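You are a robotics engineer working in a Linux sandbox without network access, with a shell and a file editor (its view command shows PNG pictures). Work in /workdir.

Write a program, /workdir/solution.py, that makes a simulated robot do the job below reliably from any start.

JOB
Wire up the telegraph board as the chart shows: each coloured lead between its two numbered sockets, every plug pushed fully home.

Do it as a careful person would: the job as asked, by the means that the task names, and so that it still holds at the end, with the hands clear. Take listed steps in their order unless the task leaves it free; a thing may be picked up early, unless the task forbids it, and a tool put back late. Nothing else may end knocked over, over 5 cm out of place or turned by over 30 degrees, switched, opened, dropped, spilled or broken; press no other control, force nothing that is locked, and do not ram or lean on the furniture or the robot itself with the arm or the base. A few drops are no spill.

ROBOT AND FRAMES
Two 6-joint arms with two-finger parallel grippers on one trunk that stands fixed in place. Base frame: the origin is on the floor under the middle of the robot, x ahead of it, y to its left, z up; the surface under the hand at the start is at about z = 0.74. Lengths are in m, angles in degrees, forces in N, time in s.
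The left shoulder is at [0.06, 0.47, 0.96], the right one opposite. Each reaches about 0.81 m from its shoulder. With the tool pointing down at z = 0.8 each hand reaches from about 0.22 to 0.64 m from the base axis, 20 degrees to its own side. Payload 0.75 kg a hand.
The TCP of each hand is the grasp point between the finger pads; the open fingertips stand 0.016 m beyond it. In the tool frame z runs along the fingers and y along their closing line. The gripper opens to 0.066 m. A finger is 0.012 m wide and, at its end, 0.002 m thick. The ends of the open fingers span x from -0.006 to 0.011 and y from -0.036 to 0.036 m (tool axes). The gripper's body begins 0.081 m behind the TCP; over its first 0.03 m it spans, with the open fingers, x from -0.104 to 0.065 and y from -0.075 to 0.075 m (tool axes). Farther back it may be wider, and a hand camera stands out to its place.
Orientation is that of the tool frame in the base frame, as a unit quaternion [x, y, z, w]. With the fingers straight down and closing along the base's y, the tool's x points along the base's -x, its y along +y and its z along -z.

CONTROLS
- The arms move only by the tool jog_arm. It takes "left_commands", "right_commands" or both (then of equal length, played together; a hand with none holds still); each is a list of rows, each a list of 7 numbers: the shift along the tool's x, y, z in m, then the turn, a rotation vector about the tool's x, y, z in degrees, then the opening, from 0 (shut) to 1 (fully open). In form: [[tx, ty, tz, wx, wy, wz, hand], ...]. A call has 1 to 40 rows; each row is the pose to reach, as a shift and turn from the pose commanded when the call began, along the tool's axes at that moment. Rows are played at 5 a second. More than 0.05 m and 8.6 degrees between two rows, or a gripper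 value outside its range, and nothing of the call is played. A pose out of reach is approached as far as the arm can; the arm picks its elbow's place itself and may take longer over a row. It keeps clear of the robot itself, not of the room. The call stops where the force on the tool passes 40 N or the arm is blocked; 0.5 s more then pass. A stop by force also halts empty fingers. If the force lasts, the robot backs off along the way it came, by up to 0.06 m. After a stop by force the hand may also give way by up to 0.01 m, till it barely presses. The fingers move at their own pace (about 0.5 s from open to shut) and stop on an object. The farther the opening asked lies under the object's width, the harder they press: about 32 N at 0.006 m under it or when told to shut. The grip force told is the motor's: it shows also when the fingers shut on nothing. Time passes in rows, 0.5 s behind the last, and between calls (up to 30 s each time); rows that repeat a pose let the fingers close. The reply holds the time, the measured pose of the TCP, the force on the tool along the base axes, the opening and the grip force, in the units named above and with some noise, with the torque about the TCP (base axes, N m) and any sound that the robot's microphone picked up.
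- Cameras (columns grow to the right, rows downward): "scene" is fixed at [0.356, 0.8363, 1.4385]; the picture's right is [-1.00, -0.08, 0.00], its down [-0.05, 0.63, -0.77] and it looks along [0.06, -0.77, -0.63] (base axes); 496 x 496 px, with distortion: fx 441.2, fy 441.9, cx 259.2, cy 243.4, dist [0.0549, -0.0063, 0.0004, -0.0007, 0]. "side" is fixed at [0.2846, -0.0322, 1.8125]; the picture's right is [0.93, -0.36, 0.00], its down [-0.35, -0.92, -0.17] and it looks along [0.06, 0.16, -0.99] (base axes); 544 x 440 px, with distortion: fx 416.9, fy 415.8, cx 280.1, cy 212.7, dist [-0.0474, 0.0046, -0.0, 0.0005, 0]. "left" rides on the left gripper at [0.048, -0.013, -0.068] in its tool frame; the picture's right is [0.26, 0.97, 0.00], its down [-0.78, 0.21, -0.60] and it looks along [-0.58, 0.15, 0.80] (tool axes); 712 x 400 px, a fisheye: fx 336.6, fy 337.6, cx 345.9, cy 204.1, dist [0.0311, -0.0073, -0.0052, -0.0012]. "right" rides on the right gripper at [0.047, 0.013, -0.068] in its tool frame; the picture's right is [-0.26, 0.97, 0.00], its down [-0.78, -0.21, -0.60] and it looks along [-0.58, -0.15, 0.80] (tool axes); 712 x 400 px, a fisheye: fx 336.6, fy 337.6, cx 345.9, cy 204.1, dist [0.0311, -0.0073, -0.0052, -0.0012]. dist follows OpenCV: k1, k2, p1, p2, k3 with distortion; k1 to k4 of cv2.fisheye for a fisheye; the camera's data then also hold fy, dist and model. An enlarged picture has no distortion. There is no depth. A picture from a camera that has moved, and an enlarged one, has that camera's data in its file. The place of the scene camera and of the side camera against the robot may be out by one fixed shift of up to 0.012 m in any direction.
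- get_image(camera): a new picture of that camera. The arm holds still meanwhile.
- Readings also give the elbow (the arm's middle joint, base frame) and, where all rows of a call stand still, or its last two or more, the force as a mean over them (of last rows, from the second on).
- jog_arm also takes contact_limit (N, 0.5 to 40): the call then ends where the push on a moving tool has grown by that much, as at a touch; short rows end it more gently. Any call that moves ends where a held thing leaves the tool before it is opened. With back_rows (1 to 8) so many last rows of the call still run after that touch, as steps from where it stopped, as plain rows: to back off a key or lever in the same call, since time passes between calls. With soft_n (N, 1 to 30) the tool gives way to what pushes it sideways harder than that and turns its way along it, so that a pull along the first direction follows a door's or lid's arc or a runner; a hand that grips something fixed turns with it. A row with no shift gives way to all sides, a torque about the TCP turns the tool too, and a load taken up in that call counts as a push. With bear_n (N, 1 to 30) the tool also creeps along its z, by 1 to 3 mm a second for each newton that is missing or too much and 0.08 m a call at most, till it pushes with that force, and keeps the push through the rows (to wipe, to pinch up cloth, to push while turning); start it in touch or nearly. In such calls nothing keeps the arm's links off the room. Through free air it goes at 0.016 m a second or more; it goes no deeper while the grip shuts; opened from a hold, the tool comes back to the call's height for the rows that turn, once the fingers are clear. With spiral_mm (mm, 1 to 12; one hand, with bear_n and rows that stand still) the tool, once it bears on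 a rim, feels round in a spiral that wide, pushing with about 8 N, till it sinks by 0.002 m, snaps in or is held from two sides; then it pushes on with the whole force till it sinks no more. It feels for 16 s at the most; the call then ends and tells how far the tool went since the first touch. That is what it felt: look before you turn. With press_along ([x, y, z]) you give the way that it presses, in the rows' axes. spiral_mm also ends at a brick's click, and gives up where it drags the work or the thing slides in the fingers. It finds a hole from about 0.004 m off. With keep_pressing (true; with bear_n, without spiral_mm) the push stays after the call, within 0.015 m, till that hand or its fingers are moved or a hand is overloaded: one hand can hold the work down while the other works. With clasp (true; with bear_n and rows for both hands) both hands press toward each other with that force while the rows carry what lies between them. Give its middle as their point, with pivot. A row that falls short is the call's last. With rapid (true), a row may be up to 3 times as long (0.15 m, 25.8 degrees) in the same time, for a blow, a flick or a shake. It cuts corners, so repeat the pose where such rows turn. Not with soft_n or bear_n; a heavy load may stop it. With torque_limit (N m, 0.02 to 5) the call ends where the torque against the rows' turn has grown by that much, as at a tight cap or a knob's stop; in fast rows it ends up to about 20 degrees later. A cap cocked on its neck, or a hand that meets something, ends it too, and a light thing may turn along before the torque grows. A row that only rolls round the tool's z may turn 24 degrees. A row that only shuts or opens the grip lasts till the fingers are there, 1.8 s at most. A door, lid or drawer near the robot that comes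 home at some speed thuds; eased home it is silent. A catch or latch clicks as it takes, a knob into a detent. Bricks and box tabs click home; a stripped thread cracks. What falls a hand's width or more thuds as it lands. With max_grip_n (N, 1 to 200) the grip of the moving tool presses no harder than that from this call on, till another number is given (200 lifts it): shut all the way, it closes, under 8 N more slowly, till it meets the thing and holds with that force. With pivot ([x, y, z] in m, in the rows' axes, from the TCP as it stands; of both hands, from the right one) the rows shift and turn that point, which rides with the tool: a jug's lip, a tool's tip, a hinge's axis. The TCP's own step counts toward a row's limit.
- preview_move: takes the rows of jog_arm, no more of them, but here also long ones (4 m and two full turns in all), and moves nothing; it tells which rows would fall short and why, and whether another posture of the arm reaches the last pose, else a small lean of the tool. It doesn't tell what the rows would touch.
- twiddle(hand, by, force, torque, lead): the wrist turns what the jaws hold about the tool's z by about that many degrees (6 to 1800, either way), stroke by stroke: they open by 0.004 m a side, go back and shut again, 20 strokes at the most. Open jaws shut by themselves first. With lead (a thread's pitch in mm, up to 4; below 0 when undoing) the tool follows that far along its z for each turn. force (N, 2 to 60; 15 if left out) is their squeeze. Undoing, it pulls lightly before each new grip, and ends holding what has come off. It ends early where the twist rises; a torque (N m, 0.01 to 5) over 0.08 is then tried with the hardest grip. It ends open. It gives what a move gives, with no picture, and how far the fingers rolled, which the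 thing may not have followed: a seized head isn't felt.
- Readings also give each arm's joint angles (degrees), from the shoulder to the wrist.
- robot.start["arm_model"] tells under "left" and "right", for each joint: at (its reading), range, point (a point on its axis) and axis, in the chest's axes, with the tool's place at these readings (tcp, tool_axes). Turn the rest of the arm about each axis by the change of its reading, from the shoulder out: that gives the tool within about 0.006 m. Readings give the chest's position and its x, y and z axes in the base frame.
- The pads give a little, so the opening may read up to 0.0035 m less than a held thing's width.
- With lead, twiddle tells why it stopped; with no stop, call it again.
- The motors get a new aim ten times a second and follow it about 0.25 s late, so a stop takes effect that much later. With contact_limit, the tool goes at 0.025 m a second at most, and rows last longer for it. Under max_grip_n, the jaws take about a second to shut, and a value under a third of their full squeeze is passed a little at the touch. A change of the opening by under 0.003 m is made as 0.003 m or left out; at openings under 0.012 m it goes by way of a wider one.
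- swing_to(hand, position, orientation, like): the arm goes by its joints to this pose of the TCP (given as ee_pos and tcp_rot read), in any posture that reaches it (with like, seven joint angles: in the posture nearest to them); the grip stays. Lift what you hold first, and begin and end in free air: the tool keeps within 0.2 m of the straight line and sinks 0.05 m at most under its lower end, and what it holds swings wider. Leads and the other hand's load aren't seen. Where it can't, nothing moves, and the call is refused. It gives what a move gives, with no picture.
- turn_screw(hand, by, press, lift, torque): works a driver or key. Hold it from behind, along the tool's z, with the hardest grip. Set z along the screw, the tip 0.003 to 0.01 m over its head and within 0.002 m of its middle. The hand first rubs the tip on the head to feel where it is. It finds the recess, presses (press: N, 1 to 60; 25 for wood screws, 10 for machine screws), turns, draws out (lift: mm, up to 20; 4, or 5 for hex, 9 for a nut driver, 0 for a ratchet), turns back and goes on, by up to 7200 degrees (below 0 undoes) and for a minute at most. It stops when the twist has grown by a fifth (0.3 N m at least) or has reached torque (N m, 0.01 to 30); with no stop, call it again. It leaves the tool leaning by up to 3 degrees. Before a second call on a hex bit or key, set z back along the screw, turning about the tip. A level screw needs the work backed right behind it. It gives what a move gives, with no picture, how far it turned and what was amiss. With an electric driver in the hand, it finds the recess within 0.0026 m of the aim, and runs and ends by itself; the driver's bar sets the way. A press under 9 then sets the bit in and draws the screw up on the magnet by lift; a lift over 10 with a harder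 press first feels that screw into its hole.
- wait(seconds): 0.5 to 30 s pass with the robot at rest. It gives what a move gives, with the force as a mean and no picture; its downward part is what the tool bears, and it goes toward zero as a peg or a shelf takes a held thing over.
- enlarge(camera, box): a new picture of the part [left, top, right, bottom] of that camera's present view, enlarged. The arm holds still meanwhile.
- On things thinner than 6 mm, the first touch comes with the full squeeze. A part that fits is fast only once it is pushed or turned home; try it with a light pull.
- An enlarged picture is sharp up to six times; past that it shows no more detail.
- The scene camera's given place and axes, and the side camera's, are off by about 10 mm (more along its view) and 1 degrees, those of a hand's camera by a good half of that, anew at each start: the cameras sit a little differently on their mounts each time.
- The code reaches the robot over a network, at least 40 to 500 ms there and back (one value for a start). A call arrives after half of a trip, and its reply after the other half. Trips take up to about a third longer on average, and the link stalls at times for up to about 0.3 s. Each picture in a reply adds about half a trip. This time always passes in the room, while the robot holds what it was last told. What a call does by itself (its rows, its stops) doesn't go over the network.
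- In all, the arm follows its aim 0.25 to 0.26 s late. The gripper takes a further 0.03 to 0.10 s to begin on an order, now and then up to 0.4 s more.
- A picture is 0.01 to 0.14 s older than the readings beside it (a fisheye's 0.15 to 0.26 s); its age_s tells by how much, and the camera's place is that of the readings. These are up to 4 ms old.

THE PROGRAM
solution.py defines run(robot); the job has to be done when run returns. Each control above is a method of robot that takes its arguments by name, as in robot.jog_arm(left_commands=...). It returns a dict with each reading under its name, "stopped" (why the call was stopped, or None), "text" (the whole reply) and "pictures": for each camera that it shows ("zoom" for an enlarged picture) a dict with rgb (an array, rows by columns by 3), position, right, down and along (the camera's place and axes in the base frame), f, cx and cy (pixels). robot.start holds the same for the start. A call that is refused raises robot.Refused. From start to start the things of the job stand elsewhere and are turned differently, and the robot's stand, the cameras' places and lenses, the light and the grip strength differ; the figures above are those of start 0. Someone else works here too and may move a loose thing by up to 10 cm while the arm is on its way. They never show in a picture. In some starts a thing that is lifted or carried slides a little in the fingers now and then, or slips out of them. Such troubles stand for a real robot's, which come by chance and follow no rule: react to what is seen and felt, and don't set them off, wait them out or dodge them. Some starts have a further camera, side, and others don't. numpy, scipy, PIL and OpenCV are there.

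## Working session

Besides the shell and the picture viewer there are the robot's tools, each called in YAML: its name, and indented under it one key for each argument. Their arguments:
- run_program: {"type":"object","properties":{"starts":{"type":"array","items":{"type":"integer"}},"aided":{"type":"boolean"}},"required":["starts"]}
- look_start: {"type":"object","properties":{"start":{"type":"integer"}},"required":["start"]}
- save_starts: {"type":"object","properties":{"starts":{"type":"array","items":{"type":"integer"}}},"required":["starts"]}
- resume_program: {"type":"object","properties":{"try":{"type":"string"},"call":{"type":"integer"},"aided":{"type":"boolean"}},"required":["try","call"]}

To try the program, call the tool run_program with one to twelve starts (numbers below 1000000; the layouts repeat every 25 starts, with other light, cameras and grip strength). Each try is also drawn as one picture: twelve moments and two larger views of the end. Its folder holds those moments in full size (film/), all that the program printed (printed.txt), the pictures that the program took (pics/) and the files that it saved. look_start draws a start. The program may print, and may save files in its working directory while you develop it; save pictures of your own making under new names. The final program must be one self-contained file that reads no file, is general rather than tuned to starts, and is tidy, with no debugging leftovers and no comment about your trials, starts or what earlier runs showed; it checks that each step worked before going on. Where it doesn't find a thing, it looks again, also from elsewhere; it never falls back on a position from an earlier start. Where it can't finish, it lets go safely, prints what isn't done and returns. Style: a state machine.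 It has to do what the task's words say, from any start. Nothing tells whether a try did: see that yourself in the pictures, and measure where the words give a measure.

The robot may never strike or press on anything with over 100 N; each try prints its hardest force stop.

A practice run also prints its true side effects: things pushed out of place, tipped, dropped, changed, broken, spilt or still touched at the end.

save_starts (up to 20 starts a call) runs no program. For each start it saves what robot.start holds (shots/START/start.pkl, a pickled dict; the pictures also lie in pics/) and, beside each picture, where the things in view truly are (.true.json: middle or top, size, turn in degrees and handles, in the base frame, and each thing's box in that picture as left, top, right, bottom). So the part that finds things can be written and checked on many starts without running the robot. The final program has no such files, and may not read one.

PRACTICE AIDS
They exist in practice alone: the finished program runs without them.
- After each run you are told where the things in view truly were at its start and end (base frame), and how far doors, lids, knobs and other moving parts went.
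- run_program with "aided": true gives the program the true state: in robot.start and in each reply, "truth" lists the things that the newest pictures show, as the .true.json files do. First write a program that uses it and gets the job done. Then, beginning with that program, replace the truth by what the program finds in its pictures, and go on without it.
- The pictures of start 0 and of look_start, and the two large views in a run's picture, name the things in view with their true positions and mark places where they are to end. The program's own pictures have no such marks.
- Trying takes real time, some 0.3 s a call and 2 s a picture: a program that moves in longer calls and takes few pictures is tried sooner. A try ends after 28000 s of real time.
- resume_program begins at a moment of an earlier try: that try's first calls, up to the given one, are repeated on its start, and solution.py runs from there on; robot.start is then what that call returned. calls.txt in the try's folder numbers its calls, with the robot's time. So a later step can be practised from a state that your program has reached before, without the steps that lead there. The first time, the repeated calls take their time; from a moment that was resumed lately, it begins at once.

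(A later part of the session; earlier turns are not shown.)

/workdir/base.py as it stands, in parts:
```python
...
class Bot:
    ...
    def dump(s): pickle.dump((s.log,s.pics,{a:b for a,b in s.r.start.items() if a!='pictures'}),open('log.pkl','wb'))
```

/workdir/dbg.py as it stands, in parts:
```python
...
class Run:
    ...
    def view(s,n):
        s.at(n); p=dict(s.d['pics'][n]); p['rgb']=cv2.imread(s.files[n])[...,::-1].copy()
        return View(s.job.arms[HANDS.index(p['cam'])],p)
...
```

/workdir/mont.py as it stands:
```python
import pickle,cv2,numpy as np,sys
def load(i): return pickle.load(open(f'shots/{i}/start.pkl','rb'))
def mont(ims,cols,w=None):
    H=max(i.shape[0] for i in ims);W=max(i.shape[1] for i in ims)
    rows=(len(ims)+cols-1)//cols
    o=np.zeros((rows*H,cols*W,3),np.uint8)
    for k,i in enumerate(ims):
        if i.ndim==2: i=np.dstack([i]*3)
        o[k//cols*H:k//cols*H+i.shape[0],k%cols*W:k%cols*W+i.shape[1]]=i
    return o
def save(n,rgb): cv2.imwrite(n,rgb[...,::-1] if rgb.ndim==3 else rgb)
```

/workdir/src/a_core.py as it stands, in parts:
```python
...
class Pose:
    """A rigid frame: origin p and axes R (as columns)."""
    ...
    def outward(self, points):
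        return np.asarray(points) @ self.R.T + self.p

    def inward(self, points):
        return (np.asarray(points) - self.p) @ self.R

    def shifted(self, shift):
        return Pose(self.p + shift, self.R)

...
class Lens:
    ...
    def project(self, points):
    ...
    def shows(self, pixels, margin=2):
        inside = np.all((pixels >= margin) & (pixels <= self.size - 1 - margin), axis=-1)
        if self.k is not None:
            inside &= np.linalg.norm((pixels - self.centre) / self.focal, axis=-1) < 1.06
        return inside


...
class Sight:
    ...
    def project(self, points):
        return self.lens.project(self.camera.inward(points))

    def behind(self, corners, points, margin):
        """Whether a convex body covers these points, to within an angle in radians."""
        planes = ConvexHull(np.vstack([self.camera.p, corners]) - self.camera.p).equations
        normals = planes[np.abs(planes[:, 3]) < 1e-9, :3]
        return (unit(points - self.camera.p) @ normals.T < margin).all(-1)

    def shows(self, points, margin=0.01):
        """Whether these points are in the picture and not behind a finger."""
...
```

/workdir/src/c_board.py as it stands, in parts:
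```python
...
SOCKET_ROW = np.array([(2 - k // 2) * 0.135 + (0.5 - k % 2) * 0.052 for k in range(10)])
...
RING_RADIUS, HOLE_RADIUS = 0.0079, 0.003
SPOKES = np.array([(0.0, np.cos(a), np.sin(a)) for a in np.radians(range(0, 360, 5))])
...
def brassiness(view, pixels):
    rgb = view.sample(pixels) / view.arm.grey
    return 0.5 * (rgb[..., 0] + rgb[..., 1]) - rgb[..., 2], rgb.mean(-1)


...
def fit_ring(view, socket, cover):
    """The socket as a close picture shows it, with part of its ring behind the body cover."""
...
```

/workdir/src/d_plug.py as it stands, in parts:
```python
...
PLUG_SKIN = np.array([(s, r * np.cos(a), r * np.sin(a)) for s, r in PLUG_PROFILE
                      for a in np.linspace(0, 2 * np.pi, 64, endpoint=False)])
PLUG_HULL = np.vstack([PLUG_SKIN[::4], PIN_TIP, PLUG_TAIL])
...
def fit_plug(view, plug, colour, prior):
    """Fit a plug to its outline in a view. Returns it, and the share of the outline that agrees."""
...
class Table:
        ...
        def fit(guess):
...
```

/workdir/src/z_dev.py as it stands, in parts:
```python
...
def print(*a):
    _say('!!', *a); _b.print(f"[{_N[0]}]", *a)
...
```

```bash
cd /workdir && cat src/f_plan.py; cat sm.py; cat t59.py; cat dbg2.py; cat dbg.py
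```

```text
# ---------------------------------------------------------------- planning

GRASP_WIDTH, VIEW_WIDTH = 0.028, 0.05
GRIP_POINT = np.array([-0.0145, 0.0, 0.0])  # on the plug's axis
PAD_END = np.array([FINGER_MIDDLE, 0.0, FINGER_END])
HOVER, CARRY_HEIGHT, STANDOFF = 0.04, 0.07, PIN_LENGTH + 0.02
HANGING_HEIGHT = CORD_LENGTH + 0.11  # of a plug whose whole lead hangs clear of the table
TILTS = (22, 28, 18, 35)
LEAD_ORDER = ("white", "green", "blue", "yellow", "red")

# A pinch is a place along a plug, with the opening that the fingers come down with. A plug that is
# hemmed in is taken by its rear, its cord's end or its pin, and only to be laid down in a free spot.
Pinch = namedtuple("Pinch", "part x opening cost")
PINCHES = [Pinch(part, GRIP_POINT[0] - back, opening, cost + 30 * (GRASP_WIDTH - opening))
           for part, back, cost in (("body", 0, 0), ("body", 0.003, 0.12), ("body", 0.006, 0.3), ("rear", 0.01, 0.8))
           for opening in (GRASP_WIDTH, 0.023, 0.019)]
PINCHES += [Pinch("cord", -0.04, 0.018, 1.2), Pinch("cord", -0.04, 0.012, 1.6),
            Pinch("pin", 0.012, 0.014, 1.4), Pinch("pin", 0.012, 0.01, 1.7)]
# With a turn of 180 the hand faces the plug's cord.
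Grip = namedtuple("Grip", "arm tilt lean turn pinch", defaults=[PINCHES[0]])
Plan = namedtuple("Plan", "cost plug grip socket spot")  # to a socket, or else to a spot on the table


def grasp_pose(grip, plug):
    """The tool's pose around a lying plug, tilted against the plug's axis, with the fingertips just off the table."""
    slope = np.degrees(np.arcsin(plug.R[2, 0])) * level(grip.turn)[0]
    R = attitude(heading_of(plug.R[:, 0]) + grip.turn, grip.tilt + slope, grip.lean)
    lowest = ((both_fingers(FINGERTIP, grip.pinch.opening) - PAD_END) @ R[2]).min()
    depth = (0.0005 - PLUG_RADIUS - lowest) / R[2, 2]
    return Pose(plug.outward([grip.pinch.x, 0, 0]) + depth * R[:, 2] - R @ PAD_END, R)


def drawn_back(tool, distance):
    return tool.shifted(-distance * tool.R[:, 2])


def squeezed(held):
    """A plug's pose in the tool's frame once the pads have centred it and lined it up."""
    x, y = unit(held.R[:, 0] * [1, 0, 1]), np.array([0.0, 1.0, 0.0])
    R = np.stack([x, y, np.cross(x, y)], 1)
    return Pose(held.outward(GRIP_POINT) * [1, 0, 1] - R @ GRIP_POINT, R)


def usual_hold(tilt):
    plug = Pose(np.zeros(3), np.eye(3))
    return squeezed(grasp_pose(Grip(None, tilt, 0, 0), plug).inverse())


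def socket_pose(socket, held, lean, gap, rise=0.0, aside=0.0):
    """The tool's pose that has a held plug in line with a socket, a gap short of home."""
    return socket @ Pose([-gap, aside, rise], about([1, 0, 0], lean)) @ held.inverse()


def peek(arm, held, socket, lean):
    """How far aside a held plug should wait before a socket for the camera to see enough of the ring."""
    def cost(aside):
        tool, ring = socket_pose(socket, held, lean, STANDOFF, aside=aside), socket.outward(RING_RADIUS * SPOKES)
        sight = Sight(arm, tool, arm.lens)
        seen = sight.shows(ring, 0.016) & ~sight.behind((tool @ held).outward(PLUG_HULL), ring, 0.02)
        return 12 * abs(aside) - min(seen.mean(), 0.5)

    return min(np.linspace(-0.012, 0.012, 9), key=cost)


class Planner:
    """Chooses hands, grips and places by what the arms can reach and what is in the way."""

    def __init__(self, board, table):
        self.board, self.table = board, table
        self.approaches = {}

    def bow(self, sockets):
        """Where a lead's cord will run, seen from above, once it is in these two sockets."""
        (a, b), t = SOCKET_ROW[sockets], np.linspace(0, 1, 60)
        x = PLUG_TAIL[0] - 1.7 * np.sqrt(max(0.0, CORD_LENGTH ** 2 - (a - b) ** 2)) * t * (1 - t)
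        return self.board.face.outward(np.c_[x, a + (b - a) * t * t * (3 - 2 * t), 0 * t])[:, :2]

    def order(self, wiring):
        """The leads in their usual order, unless that puts cords over both loose plugs of a later one."""
        bows = {colour: self.bow(np.array(wiring) == colour) for colour in LEAD_ORDER}

        def covered(place, colours):
            return ramp(min(np.linalg.norm(bows[colour] - place[:2], axis=1).min() for colour in colours), 0.026, 0.012)

        def cost(order):
            swaps = sum(LEAD_ORDER.index(a) > LEAD_ORDER.index(b) for a, b in itertools.combinations(order, 2))
            return 0.28 * swaps + sum(min((covered(place, order[:k]) for place in self.table.last_seen[order[k]]), default=0)
                                      for k in range(1, len(order)))

        return min(itertools.permutations(LEAD_ORDER), key=cost)

    def vantage(self, arm, target, distance, tilts=(-5, 5, -15, 15, 25, 35), sight=PAD_END):
        """A pose whose camera sees a target from this distance, in line with a point of the tool."""
        for tilt, heading in itertools.product(tilts, (0, -20, -40, -60)):
            R = attitude(heading * arm.side, tilt)
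            pose = Pose(target - R @ (arm.mount.p + distance * unit(sight - arm.mount.p)), R)
            if arm.ease(pose) > 0.3 and self.board.clearance(pose, FULL_OPENING) > 0.02:
                return pose
        return None

    def approach(self, arm, held, index):
        """The cost of bringing a held plug to a socket, and the lean to do it with."""
        options = [(np.inf, 0)]
        for lean in range(-25, 26, 5):
            poses = [socket_pose(self.board.socket(index), held, lean, *where)
                     for where in ((0, 0), (-0.012, 0), (0.06, 0.033))]
            ease = min(map(arm.ease, poses))
            if ease > 0.1 and self.board.clearance(poses[0], GRASP_WIDTH) > 0.004:
                options.append((3 * (1 - ease) ** 2 + (lean / 20) ** 2, lean))
        return min(options)

    def usual_approach(self, arm, tilt, index):
        if (arm, tilt, index) not in self.approaches:
            self.approaches[arm, tilt, index] = self.approach(arm, usual_hold(tilt), index)
        return self.approaches[arm, tilt, index]

    def grip_cost(self, grip, plug, least_ease=0.12):
        tool = grasp_pose(grip, plug)
        ease = grip.arm.ease(tool)
        if ease < least_ease or grip.arm.ease(drawn_back(tool, HOVER)) < least_ease:
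            return np.inf
        if self.board.clearance(tool, grip.pinch.opening) < 0.004:
            return np.inf
        return 1.5 * (1 - ease) ** 2 + 0.03 * abs(grip.tilt - TILTS[0]) + 0.12 * abs(grip.lean) + grip.turn / 180

    def clutter_cost(self, plug, pinch=PINCHES[0]):
        """How much lies where the fingers would come down and shut beside a plug; other plugs count most."""
        along, aside = pinch.x + np.linspace(-0.007, 0.007, 8), np.arange(0.0085, pinch.opening / 2 + 0.004, 0.001)
        cost = 0.0
        for side in (-1, 1):
            zone = plug.outward(patch(along, side * aside))
            cost += np.sort(self.table.clutter_at(zone)[1:], axis=None)[-5:].sum() / 5
            cost += 2 * any(near_body(other, zone, 0.016, PLUG_RADIUS).any() for other in self.table.plugs
                            if np.linalg.norm(other.outward(PLUG_MIDDLE) - plug.outward(PLUG_MIDDLE)) > 0.007)
        return cost

    def best_pinch(self, grip, plug, strays, failures):
        """The grip with the pinch that has most room, catches no other lead, and has failed least."""
        def crowding(back, front, aside):
            return min(1.0, ((strays[:, 0] > back) & (strays[:, 0] < front) & (np.abs(strays[:, 1]) < aside)).sum() / 25)

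        def cost(pinch):
            if pinch.part in ("body", "rear"):
                risk = 2 * crowding(pinch.x - 0.01, pinch.x + 0.007, pinch.opening / 2) + crowding(-0.03, 0, 0.004)
            else:
                risk = 5 * crowding(pinch.x - 0.01, pinch.x + 0.013, pinch.opening / 2)
            return (self.grip_cost(grip._replace(pinch=pinch), plug, 0) + self.clutter_cost(plug, pinch)
                    + risk + pinch.cost + failures[pinch.part])

        return grip._replace(pinch=min(PINCHES, key=cost))

    def aloft(self, arm, held, x, y, height):
        """A pose from which a held lead hangs down over this place before the board, or as near as the arm gets."""
        high = ramp(height, 0.14, HANGING_HEIGHT)
        R = attitude(-arm.side * (35 + 15 * high), 28 + 40 * high)
        overhang = np.r_[R[:2] @ held.outward(1.8 * PLUG_TAIL), R[2] @ PAD_END]
        pose = Pose(self.board.face.outward([x, y, height - SOCKET_HEIGHT]) - overhang, R)
        shifts = [more * way for more in np.arange(0, 0.3, 0.01) for way in (level(90 * arm.side), level(0))]
        return max(map(pose.shifted, shifts), key=lambda pose: min(arm.ease(pose), 0.2))

    def goal_of(self, plan):
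        """How far along the board a plan takes its plug."""
        return self.board.face.inward(plan.spot.p)[1] if plan.spot else SOCKET_ROW[plan.socket]

    def landing(self, plan, sockets):
        """A clear place for a lead's free plug, from which the cord runs in an easy bow to the held one's goal."""
        goal, own = self.goal_of(plan), next(SOCKET_ROW[index] for index in sockets if index != plan.socket)
        bed = patch(np.arange(-0.035, 0.035, 0.003), np.arange(-0.025, 0.026, 0.003))

        def cost(place):
            span = self.board.face.inward(place)[1] - goal
            return (5 * self.table.clutter_at(place + bed).mean() + 2 * (span * (own - goal) < 0)
                    + 10 * max(0.0, 0.16 - abs(span), abs(span) - 0.22) + abs(span))

        places = self.board.face.outward(patch(-0.125, np.arange(-0.36, 0.37, 0.01), PLUG_RADIUS - SOCKET_HEIGHT)[:, 0])
        return min(places[plan.grip.arm.side * places[:, 1] > -0.05], key=cost)

    def airing(self, plan, held, landing):
        """Poses that draw a lead up until it hangs free, and poses that lay it down from its free plug on."""
        arm, goal = plan.grip.arm, self.goal_of(plan)
        start, y = self.board.face.inward([plan.plug.p, landing])[:, 1]
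        rise = [self.aloft(arm, held, -0.15, start, height) for height in (0.2, 0.32, HANGING_HEIGHT)]
        return rise, [self.aloft(arm, held, x, y + part * (goal - y), height) for x, part, height in (
            (-0.11, 0, HANGING_HEIGHT), (-0.12, 0, 0.35), (-0.22, 0.15, 0.26), (-0.22, 0.7, 0.16))]

    def retreat(self, plan, plug):
        """The plan that puts a held plug down at once, a little way back toward where it was taken."""
        x, y, _ = self.board.face.inward(plug.p + capped(plan.plug.p - plug.p, 0.04))
        point = self.board.face.outward([np.clip(x, -0.22, -0.07), y, PLUG_RADIUS - SOCKET_HEIGHT])
        spots = [Pose(point, about(UP, heading_of(pose.R[:, 0]))) for pose in (plug, plan.plug, self.board.face)]
        return plan._replace(spot=next((spot for spot in spots if self.grip_cost(plan.grip, spot, 0) < np.inf), plan.plug))

    def direct(self, plug, sockets, leans=(0, -5, 5, -10, 10)):
        """The best plan that takes a plug straight to one of these sockets, or None."""
        plans = []
        for arm, tilt in itertools.product(self.board.arms, TILTS):
            cost, index = min((self.usual_approach(arm, tilt, index)[0], index) for index in sockets)
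            if cost < np.inf:
                grips = [Grip(arm, tilt, lean, 0) for lean in leans]
                plans += [Plan(cost + self.grip_cost(grip, plug), plug, grip, index, None) for grip in grips]
        return cheapest(plans)

    def onward_cost(self, spot, plug, sockets):
        """The cost of taking a plug on from a spot, where its cord may turn it aside or back as it was."""
        costs = []
        for R in (spot.R, about(UP, 45) @ spot.R, about(UP, -45) @ spot.R, about(UP, heading_of(plug.R[:, 0]))):
            plan = self.direct(Pose(spot.outward(PLUG_TAIL) - R @ PLUG_TAIL, R), sockets, leans=(0,))
            if not (plan or costs):
                return 12 + 20 * abs(spot.p[1])
            costs.append(plan.cost if plan else 3)
        return np.mean(costs)

    def relay(self, plug, sockets, anchor, grips=None):
        """The best plan that lays a plug down where it can be taken to one of these sockets, or None."""
        if grips is None:
            grips = itertools.starmap(Grip, itertools.product(
                self.board.arms, (*TILTS, 8), (0, -5, 5, -10, 10, -15, 15), (0, 180)))
            grips = sorted(((self.grip_cost(grip, plug), grip) for grip in grips), key=lambda pair: pair[0])
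            grips = [pair for pair in grips if pair[0] < np.inf][:10]
        bed = patch(np.arange(-0.045, 0.02, 0.003), np.arange(-0.015, 0.016, 0.003))
        spots = []
        for x, y, heading in itertools.product(np.arange(-0.21, -0.07, 0.02), np.arange(-0.4, 0.41, 0.02),
                                               (-30, 0, 30, heading_of(plug.R[:, 0]))):
            R = about(UP, heading)
            spot = Pose(self.board.face.outward([x, y, PLUG_RADIUS - SOCKET_HEIGHT]) - R @ PLUG_MIDDLE, R)
            if anchor is None or np.linalg.norm(spot.outward(PLUG_TAIL) - anchor) < CORD_LENGTH - 0.06:
                spots.append((2 * self.clutter_cost(spot) + 10 * self.table.clutter_at(spot.outward(bed)).mean()
                              + 2 * np.linalg.norm(spot.p - plug.p) + abs(heading) / 200 + 10 * max(0, -0.18 - x), spot))
        best = None
        for cost, spot in sorted(spots, key=lambda pair: pair[0]):
            if best and cost >= best.cost:
                break
            plan = cheapest(Plan(cost + own + self.grip_cost(grip, spot), plug, grip, None, spot) for own, grip in grips)
            if plan and not (best and plan.cost >= best.cost):
                plan = plan._replace(cost=plan.cost + self.onward_cost(spot, plug, sockets))
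                best = cheapest(filter(None, [best, plan]))
        return best


def cheapest(plans):
    return min((plan for plan in plans if plan.cost < np.inf), key=lambda plan: plan.cost, default=None)
import sys,glob,re
for a in sys.argv[1:]:
    for d in sorted(glob.glob(f'/workdir/runs/{a}*')):
        L=open(d+'/out.txt').read().splitlines()
        print(d.split('/')[-1], 'relays',sum(' lay_down ' in l for l in L),'|',L[-1][:110])
        for l in L:
            if re.search(r"!!|JAM|SILENT|HEARD|'cord'|'pin'|Trace|Error|gap \d+ (4.0|1\.)",l): print('   ',l[:190])
import glob,re,sys,numpy as np
G=[];big=[]
for a in sys.argv[1:]:
  for d in sorted(glob.glob(f'/workdir/runs/{a}*')):
    t=open(d+'/out.txt').read()
    if '] inspect' not in t: continue
    head,tail=t.rsplit('] inspect',1)
    for m in re.finditer(r'gap (\d+) ([-\d.]+) .*ag ([\d.]+) ring (\S+)',tail):
        G.append(float(m[2]))
        if float(m[2])>0.7: big.append((d[-2:],m[1],m[2],m[3],m[4][:4],re.findall(rf'gap {m[1]} ([-\d.]+)',head)))
print(len(G),np.histogram(G,np.arange(-1.45,2,0.3))[0],np.arange(-1.45,2,0.3).round(2))
for b in big: print(b)
from dbg import *
ims=[]
for a in sys.argv[3:]:
    name,ns=a.split(':'); R=Run(name)
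    for b in ns.split(','):
        if b.isdigit(): L=[int(b)]
        elif '-' in b: lo,hi=map(int,b.split('-')); L=[n for n in R.files if lo<=n<=hi and R.d['pics'][n]['cam'] in HANDS]
        else: L=[n for n in R.files if R.log[n][5]==b]
        for n in L:
            im=R.draw(n,float(sys.argv[2])); cv2.putText(im,name[-7:],(5,42),0,0.6,(255,0,255),2); ims.append(im)
save('/workdir/v/s.png',mont(ims,int(sys.argv[1])))
import sys,time,glob,pickle,os
exec(''.join(open(f).read() for f in sorted(glob.glob('/workdir/src/[a-w]_*.py'))))
from mont import *
np.set_printoptions(precision=1,suppress=True,linewidth=220)
class Fake: pass
def flip(a): return np.ascontiguousarray(a[::-1,::-1]).astype(np.uint8)
class Run:
    def __init__(s,name):
        s.dir=sorted(glob.glob(f'/workdir/runs/{name}*'))[0]; s.d=pickle.load(open(s.dir+'/log.pkl','rb'))
        r=Fake(); r.start=s.d['start']; s.job=Job(r); s.log={l[0]:l for l in s.d['log']}
        files=[f for f in sorted(glob.glob(s.dir+'/pics/*.png'),key=lambda f:int(os.path.basename(f).split('_')[0])) if not os.path.basename(f).startswith('000')]
        s.files=dict(zip(sorted(s.d['pics']),files[-len(s.d['pics']):])); s.notes=s.d['notes']
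    def at(s,n):
        k=max(k for k in s.d['snap'] if k<n); name,d=s.d['snap'][k]; j=s.job
        j.board.adopt(d['values']); j.link.readings.update(s.log[n][3]); j.wiring=d['wiring']; j.colour=d['colour']; j.seated=d['seated']
        j.table.clutter=cv2.resize(d['clutter'], j.table.SIZE[::-1]).astype(np.float32)/255
        for a,(g,l,o) in zip(j.arms,d['arms']): a.grey=g; a.read_joints()
        j.arm=d['arm'] and j.arms[HANDS.index(d['arm'])]
        return d
    def view(s,n):
        s.at(n); p=dict(s.d['pics'][n]); p['rgb']=cv2.imread(s.files[n])[...,::-1].copy()
        return View(s.job.arms[HANDS.index(p['cam'])],p)
    def draw(s,n,scale=1.0):
        v=s.view(n); im=v.rgb.astype(np.uint8).copy()
        for note in s.notes.get(n,[]):
            if note[0]=='push': continue
            kind,colour,g,r,ag=note
            for P,c in ((g,(255,0,255)),(r,(0,255,255))):
                if not P or (kind=='lying' and P is g): continue
                P=Pose(*P)
                if kind=='ring':
                    a=np.linspace(0,6.283,40); px=v.project(P.outward(RING_RADIUS*np.stack([0*a,np.cos(a),np.sin(a)],1))); px=np.vstack([px,v.project(P.p)])
                else: px=np.vstack([outline(v,P)[1][::2],v.project(P.outward(PIN_TIP))])
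                for q in px: cv2.circle(im,tuple(int(round(x)) for x in q),2 if v.lens.k is None else 0,c,-1)
        im=flip(im)
        if scale!=1: im=cv2.resize(im,None,fx=scale,fy=scale,interpolation=cv2.INTER_AREA)
        cv2.putText(im,f'{n} {s.log[n][5]}',(5,20),0,0.6,(255,0,255),2); return im
if __name__=='__main__':
    R=Run(sys.argv[1]); ns=[]
    for a in sys.argv[4:]:
        if a.isdigit(): ns.append(int(a))
        elif '-' in a: lo,hi=map(int,a.split('-')); ns+=[n for n in R.files if lo<=n<=hi]
        else: ns+=[n for n in R.files if R.log[n][5]==a]
    save('/workdir/v/s.png',mont([R.draw(n,float(sys.argv[3])) for n in ns],int(sys.argv[2])))
```

```bash
cd /workdir && ls runs | tail -15; ls runs/031_start70 | head; python3 t59.py 029 030 031; grep -n "gap" runs/031_start70/out.txt | tail -30; cat runs/032*/out.txt | tail -40
```

```text
030_start61
030_start62
030_start64
030_start81
030_start88
031_start65
031_start66
031_start67
031_start69
031_start70
031_start72
031_start74
031_start86
031_start89
032_start70
calls.txt
film
film.png
log.pkl
out.txt
pics
printed.txt
solution.py
179 [ 1  1 14 58 54 18 15 10  4  4  0] [-1.45 -1.15 -0.85 -0.55 -0.25  0.05  0.35  0.65  0.95  1.25  1.55  1.85]
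('53', '5', '1.4', '0.97', 'None', ['-0.0'])
('53', '9', '0.8', '0.99', 'None', ['0.7'])
('59', '4', '1.1', '0.96', 'None', ['0.0'])
('68', '5', '0.9', '0.97', 'None', ['0.2'])
('60', '4', '0.8', '0.93', 'None', ['-0.1'])
('60', '8', '1.0', '0.96', '[-0.', ['0.4'])
('81', '8', '1.0', '0.96', 'None', ['1.1', '0.1'])
('88', '1', '0.8', '0.99', '[-0.', ['0.5'])
('65', '1', '1.0', '1.0', 'None', ['3.5', '0.1'])
('66', '7', '1.3', '1.0', 'None', ['1.1'])
('67', '7', '0.9', '0.73', 'None', ['0.7'])
('70', '9', '1.5', '0.98', '[-0.', ['1.5', '1.9', '1.7'])
('74', '4', '1.5', '0.75', 'None', ['-0.6'])
8:[88]   gap 1 0.1 [ 0.1 -0. ] ag 1.0 ring [-0.   0.   0.3]
14:[126]   gap 3 1.2 [ 0.4 -0.7] ag 1.0 ring [-0.   0.1  0.4]
16:[140]   gap 3 -0.5 [-0.1 -1.2] ag 1.0 ring [-0.   0.   0.4]
30:[233]   gap 8 0.2 [-0.7 -0.2] ag 0.97 ring [-0.  -0.1  0.3]
36:[268]   gap 10 -0.1 [-0.4 -0.5] ag 0.99 ring [-0.  -0.   0.2]
43:[314]   gap 9 1.5 [-0.5 -0.9] ag 0.98 ring [-0.  -0.3  0.5]
45:[336]   gap 9 1.9 [-0.8 -1. ] ag 0.99 ring [-0.   0.1  0.1]
47:[357]   gap 9 1.7 [-0.9 -1.2] ag 0.97 ring None
53:[398]   gap 6 -0.4 [ 0.4 -0.6] ag 1.0 ring [-0.  -0.1  0.3]
60:[439]   gap 4 -0.5 [ 0.1 -0.7] ag 1.0 ring [-0.  -0.   0.4]
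66:[472]   gap 7 -0.1 [-0.4 -0.8] ag 1.0 ring [-0.  -0.   0.2]
73:[512]   gap 5 0.2 [-0.6 -0.5] ag 1.0 ring [-0.  -0.1  0.1]
79:[547]   gap 2 0.7 [-0.2 -0.2] ag 1.0 ring [-0.   0.   0.3]
81:[549]   gap 1 -0.3 [ 0.4 -0.3] ag 1.0 ring [-0.  -0.1  0.4]
82:[551]   gap 2 0.6 [-0.1 -0.4] ag 1.0 ring [-0.  -0.2  0.5]
83:[553]   gap 3 -0.3 [-0.4 -0.5] ag 1.0 ring [-0.   0.   0.4]
84:[555]   gap 4 -0.2 [ 0.3 -0.5] ag 1.0 ring [-0.  -0.1  0.2]
85:[557]   gap 5 -0.1 [-0.4 -0.6] ag 1.0 ring [-0.  -0.1  0.3]
86:[559]   gap 6 -0.1 [ 0.3 -0.8] ag 1.0 ring None
87:[561]   gap 7 0.6 [-0.8 -0.7] ag 1.0 ring None
88:[564]   gap 8 -0.2 [ 0.3 -0.7] ag 0.97 ring [-0.   0.   0.4]
89:[566]   gap 9 1.5 [-0.6 -1.3] ag 0.98 ring [-0.  -0.1  0.2]
90:[568]   gap 10 -0.4 [-0.9 -0.6] ag 0.99 ring [-0.  -0.1  0.1]
[484]   gap 7 -0.4 . ag 1.0 ring None
[488] pick_up red l (22, 0, 0) [428. 208. 743.] h-79 -> 5 cost 0.0
[496]   grasp ('body', np.float64(-0.0145)) w 0.012 off [ 3.5  0.3 13. ] plug dz -0.1 open 28.0
[498]   hold [ 4.5 13.1] p22.2 -> [ 4.3 11.3] p24.0 ag 0.97/1
[498] draw_free
[506]   hold [ 4.3 11.3] p24.0 -> [ 4.7 10.3] p25.8 ag 1.00/1
[524]   push 5 IN snap n 10 7 ring [0.  0.  0.1] entry [0.2 1.  0.6] idle 7.0 3.4/11 3.8/12 5.9/13 8.5/16 8.9/18 9.8/19 13.0/20 14.2/23 
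[528]   gap 5 -0.7 . ag 1.0 ring None
[530] pick_up red l (22, 0, 0) [388. 315. 743.] h36 -> 2 cost 0.0
[538]   grasp ('body', np.float64(-0.0145)) w 0.012 off [ 3.4  0.5 13.8] plug dz -0.8 open 22.0
[540]   hold [ 3.6 13.8] p22.3 -> [ 4.4 10.7] p25.7 ag 0.94/1
[543]   hold [ 4.4 10.7] p25.7 -> [4.8 9.5] p27.6 ag 1.00/1
[560]   push 2 IN snap n 9 7 ring [-0.  -0.   0.2] entry [-0.5 -0.2  0.4] idle 6.0 3.5/11 4.4/13 6.9/11 7.4/14 8.6/19 12.1/17 13.3/19 14.2/24 
[564]   gap 2 -0.7 . ag 1.0 ring None
[564] inspect
[566]   gap 1 -0.2 . ag 1.0 ring [-0.   0.   0.4]
[568]   gap 2 -0.6 . ag 1.0 ring None
[570]   gap 3 -0.3 . ag 1.0 ring [-0.   0.2  0.4]
[572]   gap 4 -0.9 . ag 1.0 ring None
[574]   gap 5 -0.6 . ag 1.0 ring None
[576]   gap 6 -0.7 . ag 1.0 ring None
[578]   gap 7 -0.2 . ag 1.0 ring None
[581]   gap 8 -0.2 . ag 0.97 ring [-0.   0.   0.4]
[583]   gap 9 1.3 . ag 0.98 ring [-0.  -0.3  0.3]
[585]   gap 9 1.3 . ag 0.98 ring [-0.  -0.   0.3]
[597]   push 9 IN SILENT n 0 3 ring [-0.  -0.   0.3] entry [12.2 -0.1  0.2] idle 7.0 12.2/16 12.4/27 12.8/23 
[601]   gap 9 1.0 . ag 0.98 ring [-0.  -0.2  0.3]
[601] inspect
[603]   gap 8 -0.2 . ag 0.98 ring [-0.  -0.1  0.4]
[605]   gap 9 1.0 . ag 0.98 ring [-0.  -0.3  0.4]
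[607]   gap 10 -0.4 . ag 0.95 ring [-0.  -0.2  0.2]
[610]   gap 1 -0.2 . ag 1.0 ring [-0.  -0.1  0.4]
[612]   gap 2 -0.2 . ag 0.98 ring None
[614]   gap 3 -0.2 . ag 1.0 ring [-0.  -0.   0.1]
[616]   gap 4 -1.0 . ag 1.0 ring None
[618]   gap 5 -0.8 . ag 1.0 ring None
[620]   gap 6 -0.9 . ag 1.0 ring None
[622]   gap 7 -0.1 . ag 1.0 ring None
[622] finish
[623] cpu 30.342711263 home [1, 2, 3, 4, 5, 6, 7, 8, 9, 10] t 966.4
```

```bash
cd /workdir && python3 dbg2.py 5 0.45 032_start70:566-590 && python3 -c "
from PIL import Image; print(Image.open('v/s.png').size)"
```

```text
(1600, 640)
```

View /workdir/v/s.png

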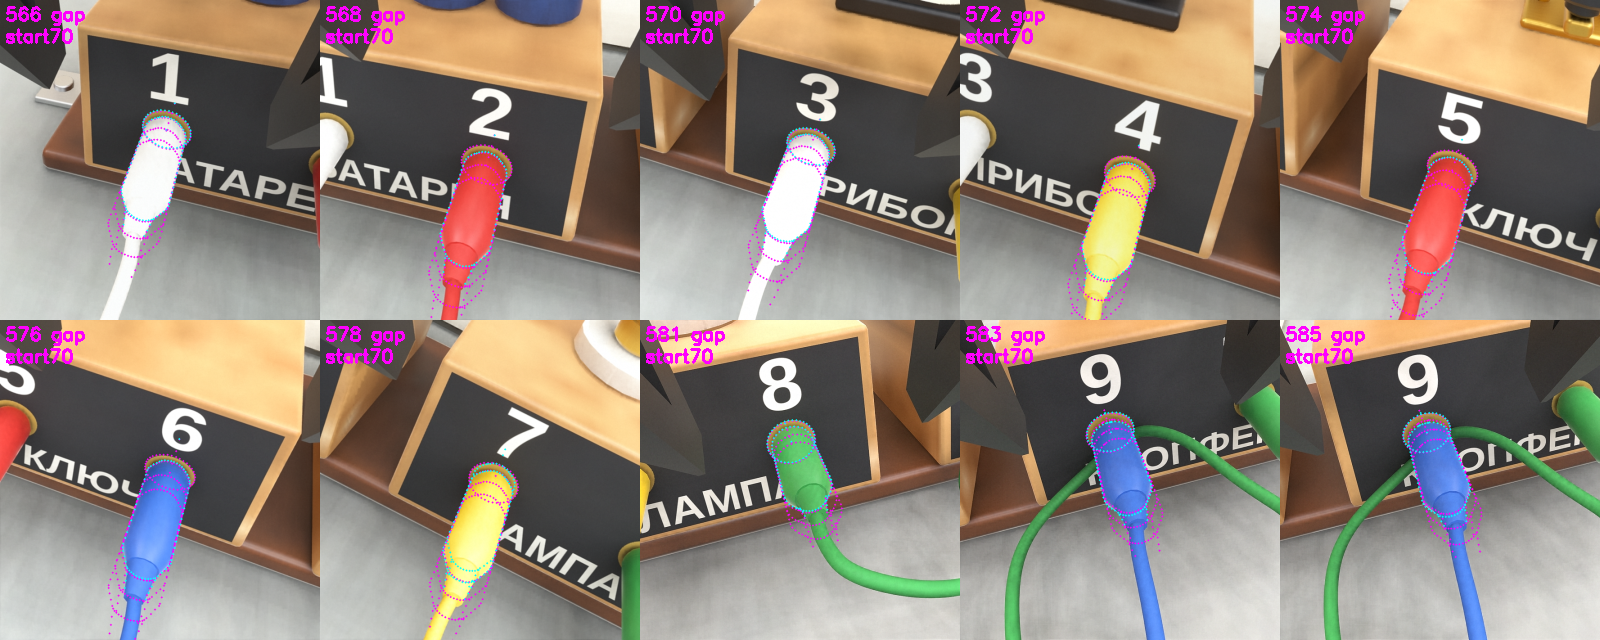

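```bash
cd /workdir && nproc && cat > t61.py <<'EOF'
from dbg import *
from multiprocessing import Pool
def ring2(view, socket, cover, margin, least=14):
    for reach in (0.004, 0.002, 0.001):
        radii = RING_RADIUS + np.arange(-reach - 0.0005, reach + 0.00055, 0.0001)
        points = socket.outward(radii[:, None] * SPOKES[:, None])
        yellow, _ = brassiness(view, view.project(points))
        seen = view.shows(points, 0.008) & ~view.behind(cover, points, margin)
        drop = (yellow[:, :-6] - yellow[:, 6:]) * (seen[:, :-6] & seen[:, 6:] & (yellow[:, 6:] < 0.6 * yellow[:, :-6]))
        rows = np.flatnonzero(drop.max(1) > max(0.12, 0.5 * drop.max()))
        if len(rows) < least: return None
        near = np.abs(np.arange(drop.shape[1]) - drop.argmax(1)[:, None]) <= 5
        share = np.maximum(drop - 0.3 * drop.max(1, keepdims=True), 0)[rows] * near[rows]
        edge = socket.outward((share @ radii[3:-3] / share.sum(1))[:, None] * SPOKES[rows]) - view.camera.p
        def gaps(shift):
            centre = socket.outward(shift) - view.camera.p
            on_face = edge * (centre @ socket.R[:, 0] / (edge @ socket.R[:, 0]))[:, None]
            return (np.linalg.norm(on_face - centre, axis=1) - RING_RADIUS) / 0.0002
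        shift = least_squares(lambda v: np.r_[gaps(v), v[0] / 0.00002], np.zeros(3), x_scale=0.001, loss="soft_l1", f_scale=0.5).x
        socket = socket.shifted(socket.R @ shift)
    return socket if (np.abs(gaps(np.zeros(3))) < 1.5).sum() >= least else None
def plugfit(view,socket,colour):
    def in_socket(plug):
        return [*socket.inward(plug.p)[1:] / 0.0001, *(socket.R.T @ plug.R[:, 0])[1:] / 0.03]
    fits = [fit_plug(view, socket @ Pose([-gap, 0, 0], np.eye(3)), colour, in_socket) for gap in (0, 0.005)]
    return max(fits, key=lambda fit: fit[1])
def one(name):
    R=Run(name); out=[]
    ins=[k for k,(s,d) in R.d['snap'].items() if s=='inspect']
    for n,notes in R.notes.items():
        if not any(x[0]=='in_socket' for x in notes) or n not in R.files: continue
        v=R.view(n); rn=[x for x in notes if x[0]=='ring'][0]; s0=Pose(*rn[2]); colour=[x for x in notes if x[0]=='in_socket'][0][1]
        idx=np.abs(SOCKET_ROW-R.job.board.face.inward(s0.p)[1]).argmin()
        row=[name,n,idx+1,colour,bool(ins) and n>max(ins)]
        r=fit_ring(v,s0,s0.outward(PLUG_HULL)); p,ag=plugfit(v,r or s0,colour); row+=[r is not None,-(r or s0).inward(p.p)[0]*1000,ag]
        r2=ring2(v,s0,p.outward(PLUG_SKIN),0.005); p2,ag2=plugfit(v,r2 or s0,colour); row+=[r2 is not None,-(r2 or s0).inward(p2.p)[0]*1000,ag2]
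        p3,ag3=plugfit(v,s0,colour); r3=ring2(v,s0,p3.outward(PLUG_SKIN),0.005); p3,ag3=plugfit(v,r3 or s0,colour); row+=[r3 is not None,-(r3 or s0).inward(p3.p)[0]*1000,ag3]
        out.append(row)
    return out
if __name__=='__main__':
    names=[os.path.basename(d) for a in sys.argv[1:] for d in sorted(glob.glob(f'runs/{a}*'))]
    rows=sum(Pool().map(one,names),[]); pickle.dump(rows,open('t61.pkl','wb'))
    for k in (5,8,11):
        F=[r for r in rows if r[4]]
        g=np.array([r[k+1] for r in F]); f=np.array([r[k] for r in F])
        print(k,len(F),'ring',f.mean().round(2),np.histogram(g[f],np.arange(-1.5,2.2,0.3))[0],np.histogram(g[~f],np.arange(-1.5,2.2,0.3))[0])
    for r in rows:
        if r[4] and max(r[6],r[9],r[12])>0.65: print([round(x,2) if isinstance(x,float) else x for x in map(lambda x: x.item() if hasattr(x,'item') else x,r)])
EOF
time python3 t61.py 029 030 031 032
```

```text
2
5 189 ring 0.63 [ 0  1  3 43 46  8  7  2  2  1  0  0] [ 2  0  4  9 14 13 10  7  3  2  0  0]
8 189 ring 0.98 [  0   1  22 109  24  11   5   2   2   0   0   0] [0 0 0 0 0 0 0 0 0 0 0 0]
11 189 ring 0.98 [  0   1  22 110  23  11   5   2   2   0   0   0] [0 0 0 0 0 0 0 0 0 0 0 0]
['029_start53', 531, 5, 'red', True, False, 1.38, 1.0, True, -0.14, 1.0, True, -0.14, 1.0]
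['029_start53', 540, 9, 'blue', True, False, 0.82, 1.0, True, 0.17, 1.0, True, 0.17, 1.0]
['029_start59', 552, 3, 'white', True, False, 0.7, 1.0, True, -0.02, 1.0, True, -0.02, 1.0]
['029_start68', 560, 5, 'red', True, False, 0.95, 1.0, True, -0.41, 0.99, True, -0.41, 0.99]
['030_start60', 564, 8, 'green', True, True, 1.01, 0.98, True, 0.91, 0.97, True, 0.91, 0.97]
['030_start81', 581, 8, 'green', True, False, 1.01, 0.97, True, -0.32, 1.0, True, -0.32, 1.0]
['030_start88', 585, 1, 'white', True, True, 0.84, 0.99, True, 0.51, 0.99, True, 0.51, 0.99]
['031_start65', 457, 1, 'white', True, False, 0.96, 1.0, True, 0.45, 1.0, True, 0.45, 1.0]
['031_start66', 561, 7, 'yellow', True, False, 1.34, 1.0, True, 0.34, 1.0, True, 0.34, 1.0]
['031_start67', 517, 7, 'yellow', True, False, 0.89, 0.73, True, -0.3, 1.0, True, -0.3, 1.0]
['031_start69', 533, 8, 'green', True, False, 0.71, 0.97, True, 0.53, 0.98, True, 0.53, 0.98]
['031_start70', 566, 9, 'blue', True, True, 1.48, 0.98, True, 1.19, 0.98, True, 1.2, 0.98]
['031_start72', 606, 7, 'yellow', True, False, 0.66, 1.0, True, -0.08, 1.0, True, -0.08, 1.0]
['031_start74', 516, 2, 'red', True, False, 0.66, 0.98, True, -0.47, 0.99, True, -0.47, 0.99]
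['031_start86', 536, 7, 'yellow', True, True, 0.75, 0.98, True, 0.64, 0.96, True, 0.64, 0.97]
['032_start70', 605, 9, 'blue', True, True, 1.02, 0.98, True, 0.78, 0.98, True, 0.8, 0.98]
real	3m31.688s
user	6m19.124s
sys	0m1.319s
```

```bash
cd /workdir && cat > t62.py <<'EOF'
import pickle,collections,numpy as np
rows=pickle.load(open('t61.pkl','rb'))
D=collections.defaultdict(list)
for r in rows: D[r[0],r[2],r[3]].append(round(float(r[12]),2))
for k,v in D.items():
    if max(v)>0.1: print(k[0],k[1],k[2],v)
for c in ('red','yellow','green','blue','white'):
    g=np.array([r[12] for r in rows if r[3]==c and r[4]]); print(c,np.percentile(g,[5,25,50,75,95]).round(2))
print([ (r[0],r[1],r[2]) for r in rows if not r[11]])
EOF
python3 t62.py
```

```text
029_start53 9 blue [0.45, 0.17]
029_start53 7 yellow [0.19, -0.08]
029_start57 10 green [2.01, -0.57, -0.54]
029_start63 1 white [3.2, -0.37, 0.1]
029_start63 10 green [-0.25, -0.54, 4.96, -0.71, -0.79, -0.5, -0.47]
030_start60 8 green [0.17, 0.91]
030_start61 1 white [0.68]
030_start61 8 green [0.18]
030_start81 8 green [0.58, -0.78, -0.32]
030_start81 7 yellow [-0.11, 0.16]
030_start81 2 red [5.25, -0.06, -0.17]
030_start88 1 white [0.16, 0.51]
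030_start88 8 green [0.19, 0.03]
030_start88 7 yellow [-5.58, 0.24, -0.69, -0.51]
031_start65 1 white [2.76, -0.13, 0.45]
031_start65 7 yellow [0.18, 0.21]
031_start66 3 white [1.37, -0.83, -0.47]
031_start66 7 yellow [0.12, 0.34]
031_start69 8 green [5.3, 2.3, -0.34, 0.53]
031_start69 2 red [0.11, 0.12]
031_start70 3 white [1.01, -0.72, -0.52]
031_start70 9 blue [1.31, 1.58, 1.08, 1.2]
031_start70 2 red [0.48, 0.48]
031_start72 10 green [0.13, -0.2]
031_start86 7 yellow [0.34, 0.64]
031_start89 1 white [3.91, -0.84, -0.54]
031_start89 4 yellow [1.47, -0.71, -0.56]
032_start70 9 blue [1.36, 0.82, 1.13, 0.98, 1.11, 1.11, 0.78, 0.8]
red [-0.81 -0.6  -0.48 -0.37  0.04]
yellow [-3.14 -2.59 -0.51 -0.25  0.23]
green [-0.7  -0.53 -0.4  -0.33  0.13]
blue [-0.68 -0.57 -0.5  -0.4   0.27]
white [-0.57 -0.53 -0.48 -0.22  0.15]
[('029_start63', 457, np.int64(7)), ('030_start62', 383, np.int64(7)), ('030_start62', 477, np.int64(7)), ('031_start69', 430, np.int64(7)), ('031_start69', 531, np.int64(7)), ('031_start74', 526, np.int64(7))]
```

```bash
cd /workdir && cat > t63.py <<'EOF'
import pickle
rows=pickle.load(open('t61.pkl','rb'))
for r in rows:
    if r[12]<-1.1 or r[13]<0.85 or not r[11]: print([round(x,2) if isinstance(x,float) else x for x in map(lambda x: x.item() if hasattr(x,'item') else x,r)])
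EOF
python3 t63.py
```

```text
['029_start56', 465, 4, 'yellow', False, True, -3.86, 0.68, True, -3.66, 0.7, True, -3.71, 0.69]
['029_start57', 389, 4, 'yellow', False, True, -3.43, 0.71, True, -3.19, 0.72, True, -3.62, 0.69]
['029_start57', 472, 4, 'yellow', True, True, -3.21, 0.69, True, -3.03, 0.72, True, -3.07, 0.72]
['029_start59', 504, 4, 'yellow', False, True, -3.23, 0.67, True, -3.01, 0.67, True, -3.1, 0.69]
['029_start59', 554, 4, 'yellow', True, False, -1.24, 0.72, True, -2.55, 0.64, True, -2.55, 0.64]
['029_start63', 430, 4, 'yellow', False, False, -2.43, 0.67, True, -2.74, 0.67, True, -2.74, 0.67]
['029_start63', 457, 7, 'yellow', False, False, -7.14, 0.28, False, -7.14, 0.28, False, -7.14, 0.28]
['029_start63', 1110, 4, 'yellow', True, True, -2.91, 0.68, True, -2.72, 0.69, True, -2.69, 0.68]
['030_start60', 383, 4, 'yellow', False, True, -3.17, 0.65, True, -2.83, 0.62, True, -2.99, 0.65]
['030_start60', 555, 4, 'yellow', True, False, -2.0, 0.67, True, -2.49, 0.61, True, -2.49, 0.61]
['030_start61', 362, 4, 'yellow', False, True, -3.08, 0.72, True, -2.76, 0.73, True, -2.78, 0.73]
['030_start62', 349, 4, 'yellow', False, True, -2.34, 0.7, True, -2.27, 0.72, True, -2.26, 0.72]
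['030_start62', 383, 7, 'yellow', False, False, -3.78, 0.77, False, -3.78, 0.77, False, -3.78, 0.77]
['030_start62', 471, 4, 'yellow', True, False, -2.36, 0.69, True, -2.18, 0.73, True, -2.18, 0.73]
['030_start62', 477, 7, 'yellow', True, False, -2.6, 0.72, False, -2.6, 0.72, False, -2.6, 0.72]
['030_start81', 436, 4, 'yellow', False, False, -2.68, 0.68, True, -2.82, 0.71, True, -2.82, 0.71]
['030_start81', 573, 4, 'yellow', True, False, -2.88, 0.74, True, -2.73, 0.66, True, -2.73, 0.66]
['030_start88', 410, 7, 'yellow', False, False, -7.4, 0.25, True, -5.58, 0.25, True, -5.58, 0.25]
['031_start65', 340, 4, 'yellow', False, True, -2.97, 0.75, True, -2.78, 0.73, True, -2.76, 0.73]
['031_start65', 463, 4, 'yellow', True, True, -2.93, 0.71, True, -2.71, 0.74, True, -2.71, 0.74]
['031_start69', 393, 4, 'yellow', False, True, -3.04, 0.61, True, -2.77, 0.61, True, -2.86, 0.62]
['031_start69', 430, 7, 'yellow', False, False, -3.44, 0.66, False, -3.44, 0.66, False, -3.44, 0.66]
['031_start69', 525, 4, 'yellow', True, True, -3.24, 0.65, True, -3.1, 0.65, True, -3.06, 0.65]
['031_start69', 531, 7, 'yellow', True, False, -4.61, 0.61, False, -4.61, 0.61, False, -4.61, 0.61]
['031_start74', 375, 4, 'yellow', False, False, -3.03, 0.72, True, -2.67, 0.72, True, -2.67, 0.72]
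['031_start74', 526, 7, 'yellow', True, False, -3.56, 0.71, False, -3.56, 0.71, False, -3.56, 0.71]
['031_start86', 530, 4, 'yellow', True, True, -3.38, 0.68, True, -3.07, 0.66, True, -3.04, 0.67]
['031_start89', 127, 1, 'white', False, True, 4.21, 0.07, True, 3.9, 0.12, True, 3.91, 0.13]
['031_start89', 420, 7, 'yellow', False, True, -3.16, 0.67, True, -2.87, 0.68, True, -3.04, 0.67]
['031_start89', 509, 7, 'yellow', True, True, -2.84, 0.67, True, -2.6, 0.69, True, -2.96, 0.66]
```

```bash
cd /workdir && python3 dbg2.py 4 0.56 029_start57:472 030_start62:477 031_start65:463 031_start69:531,525 031_start89:127,509 030_start88:410
```

```text
(no output)
```

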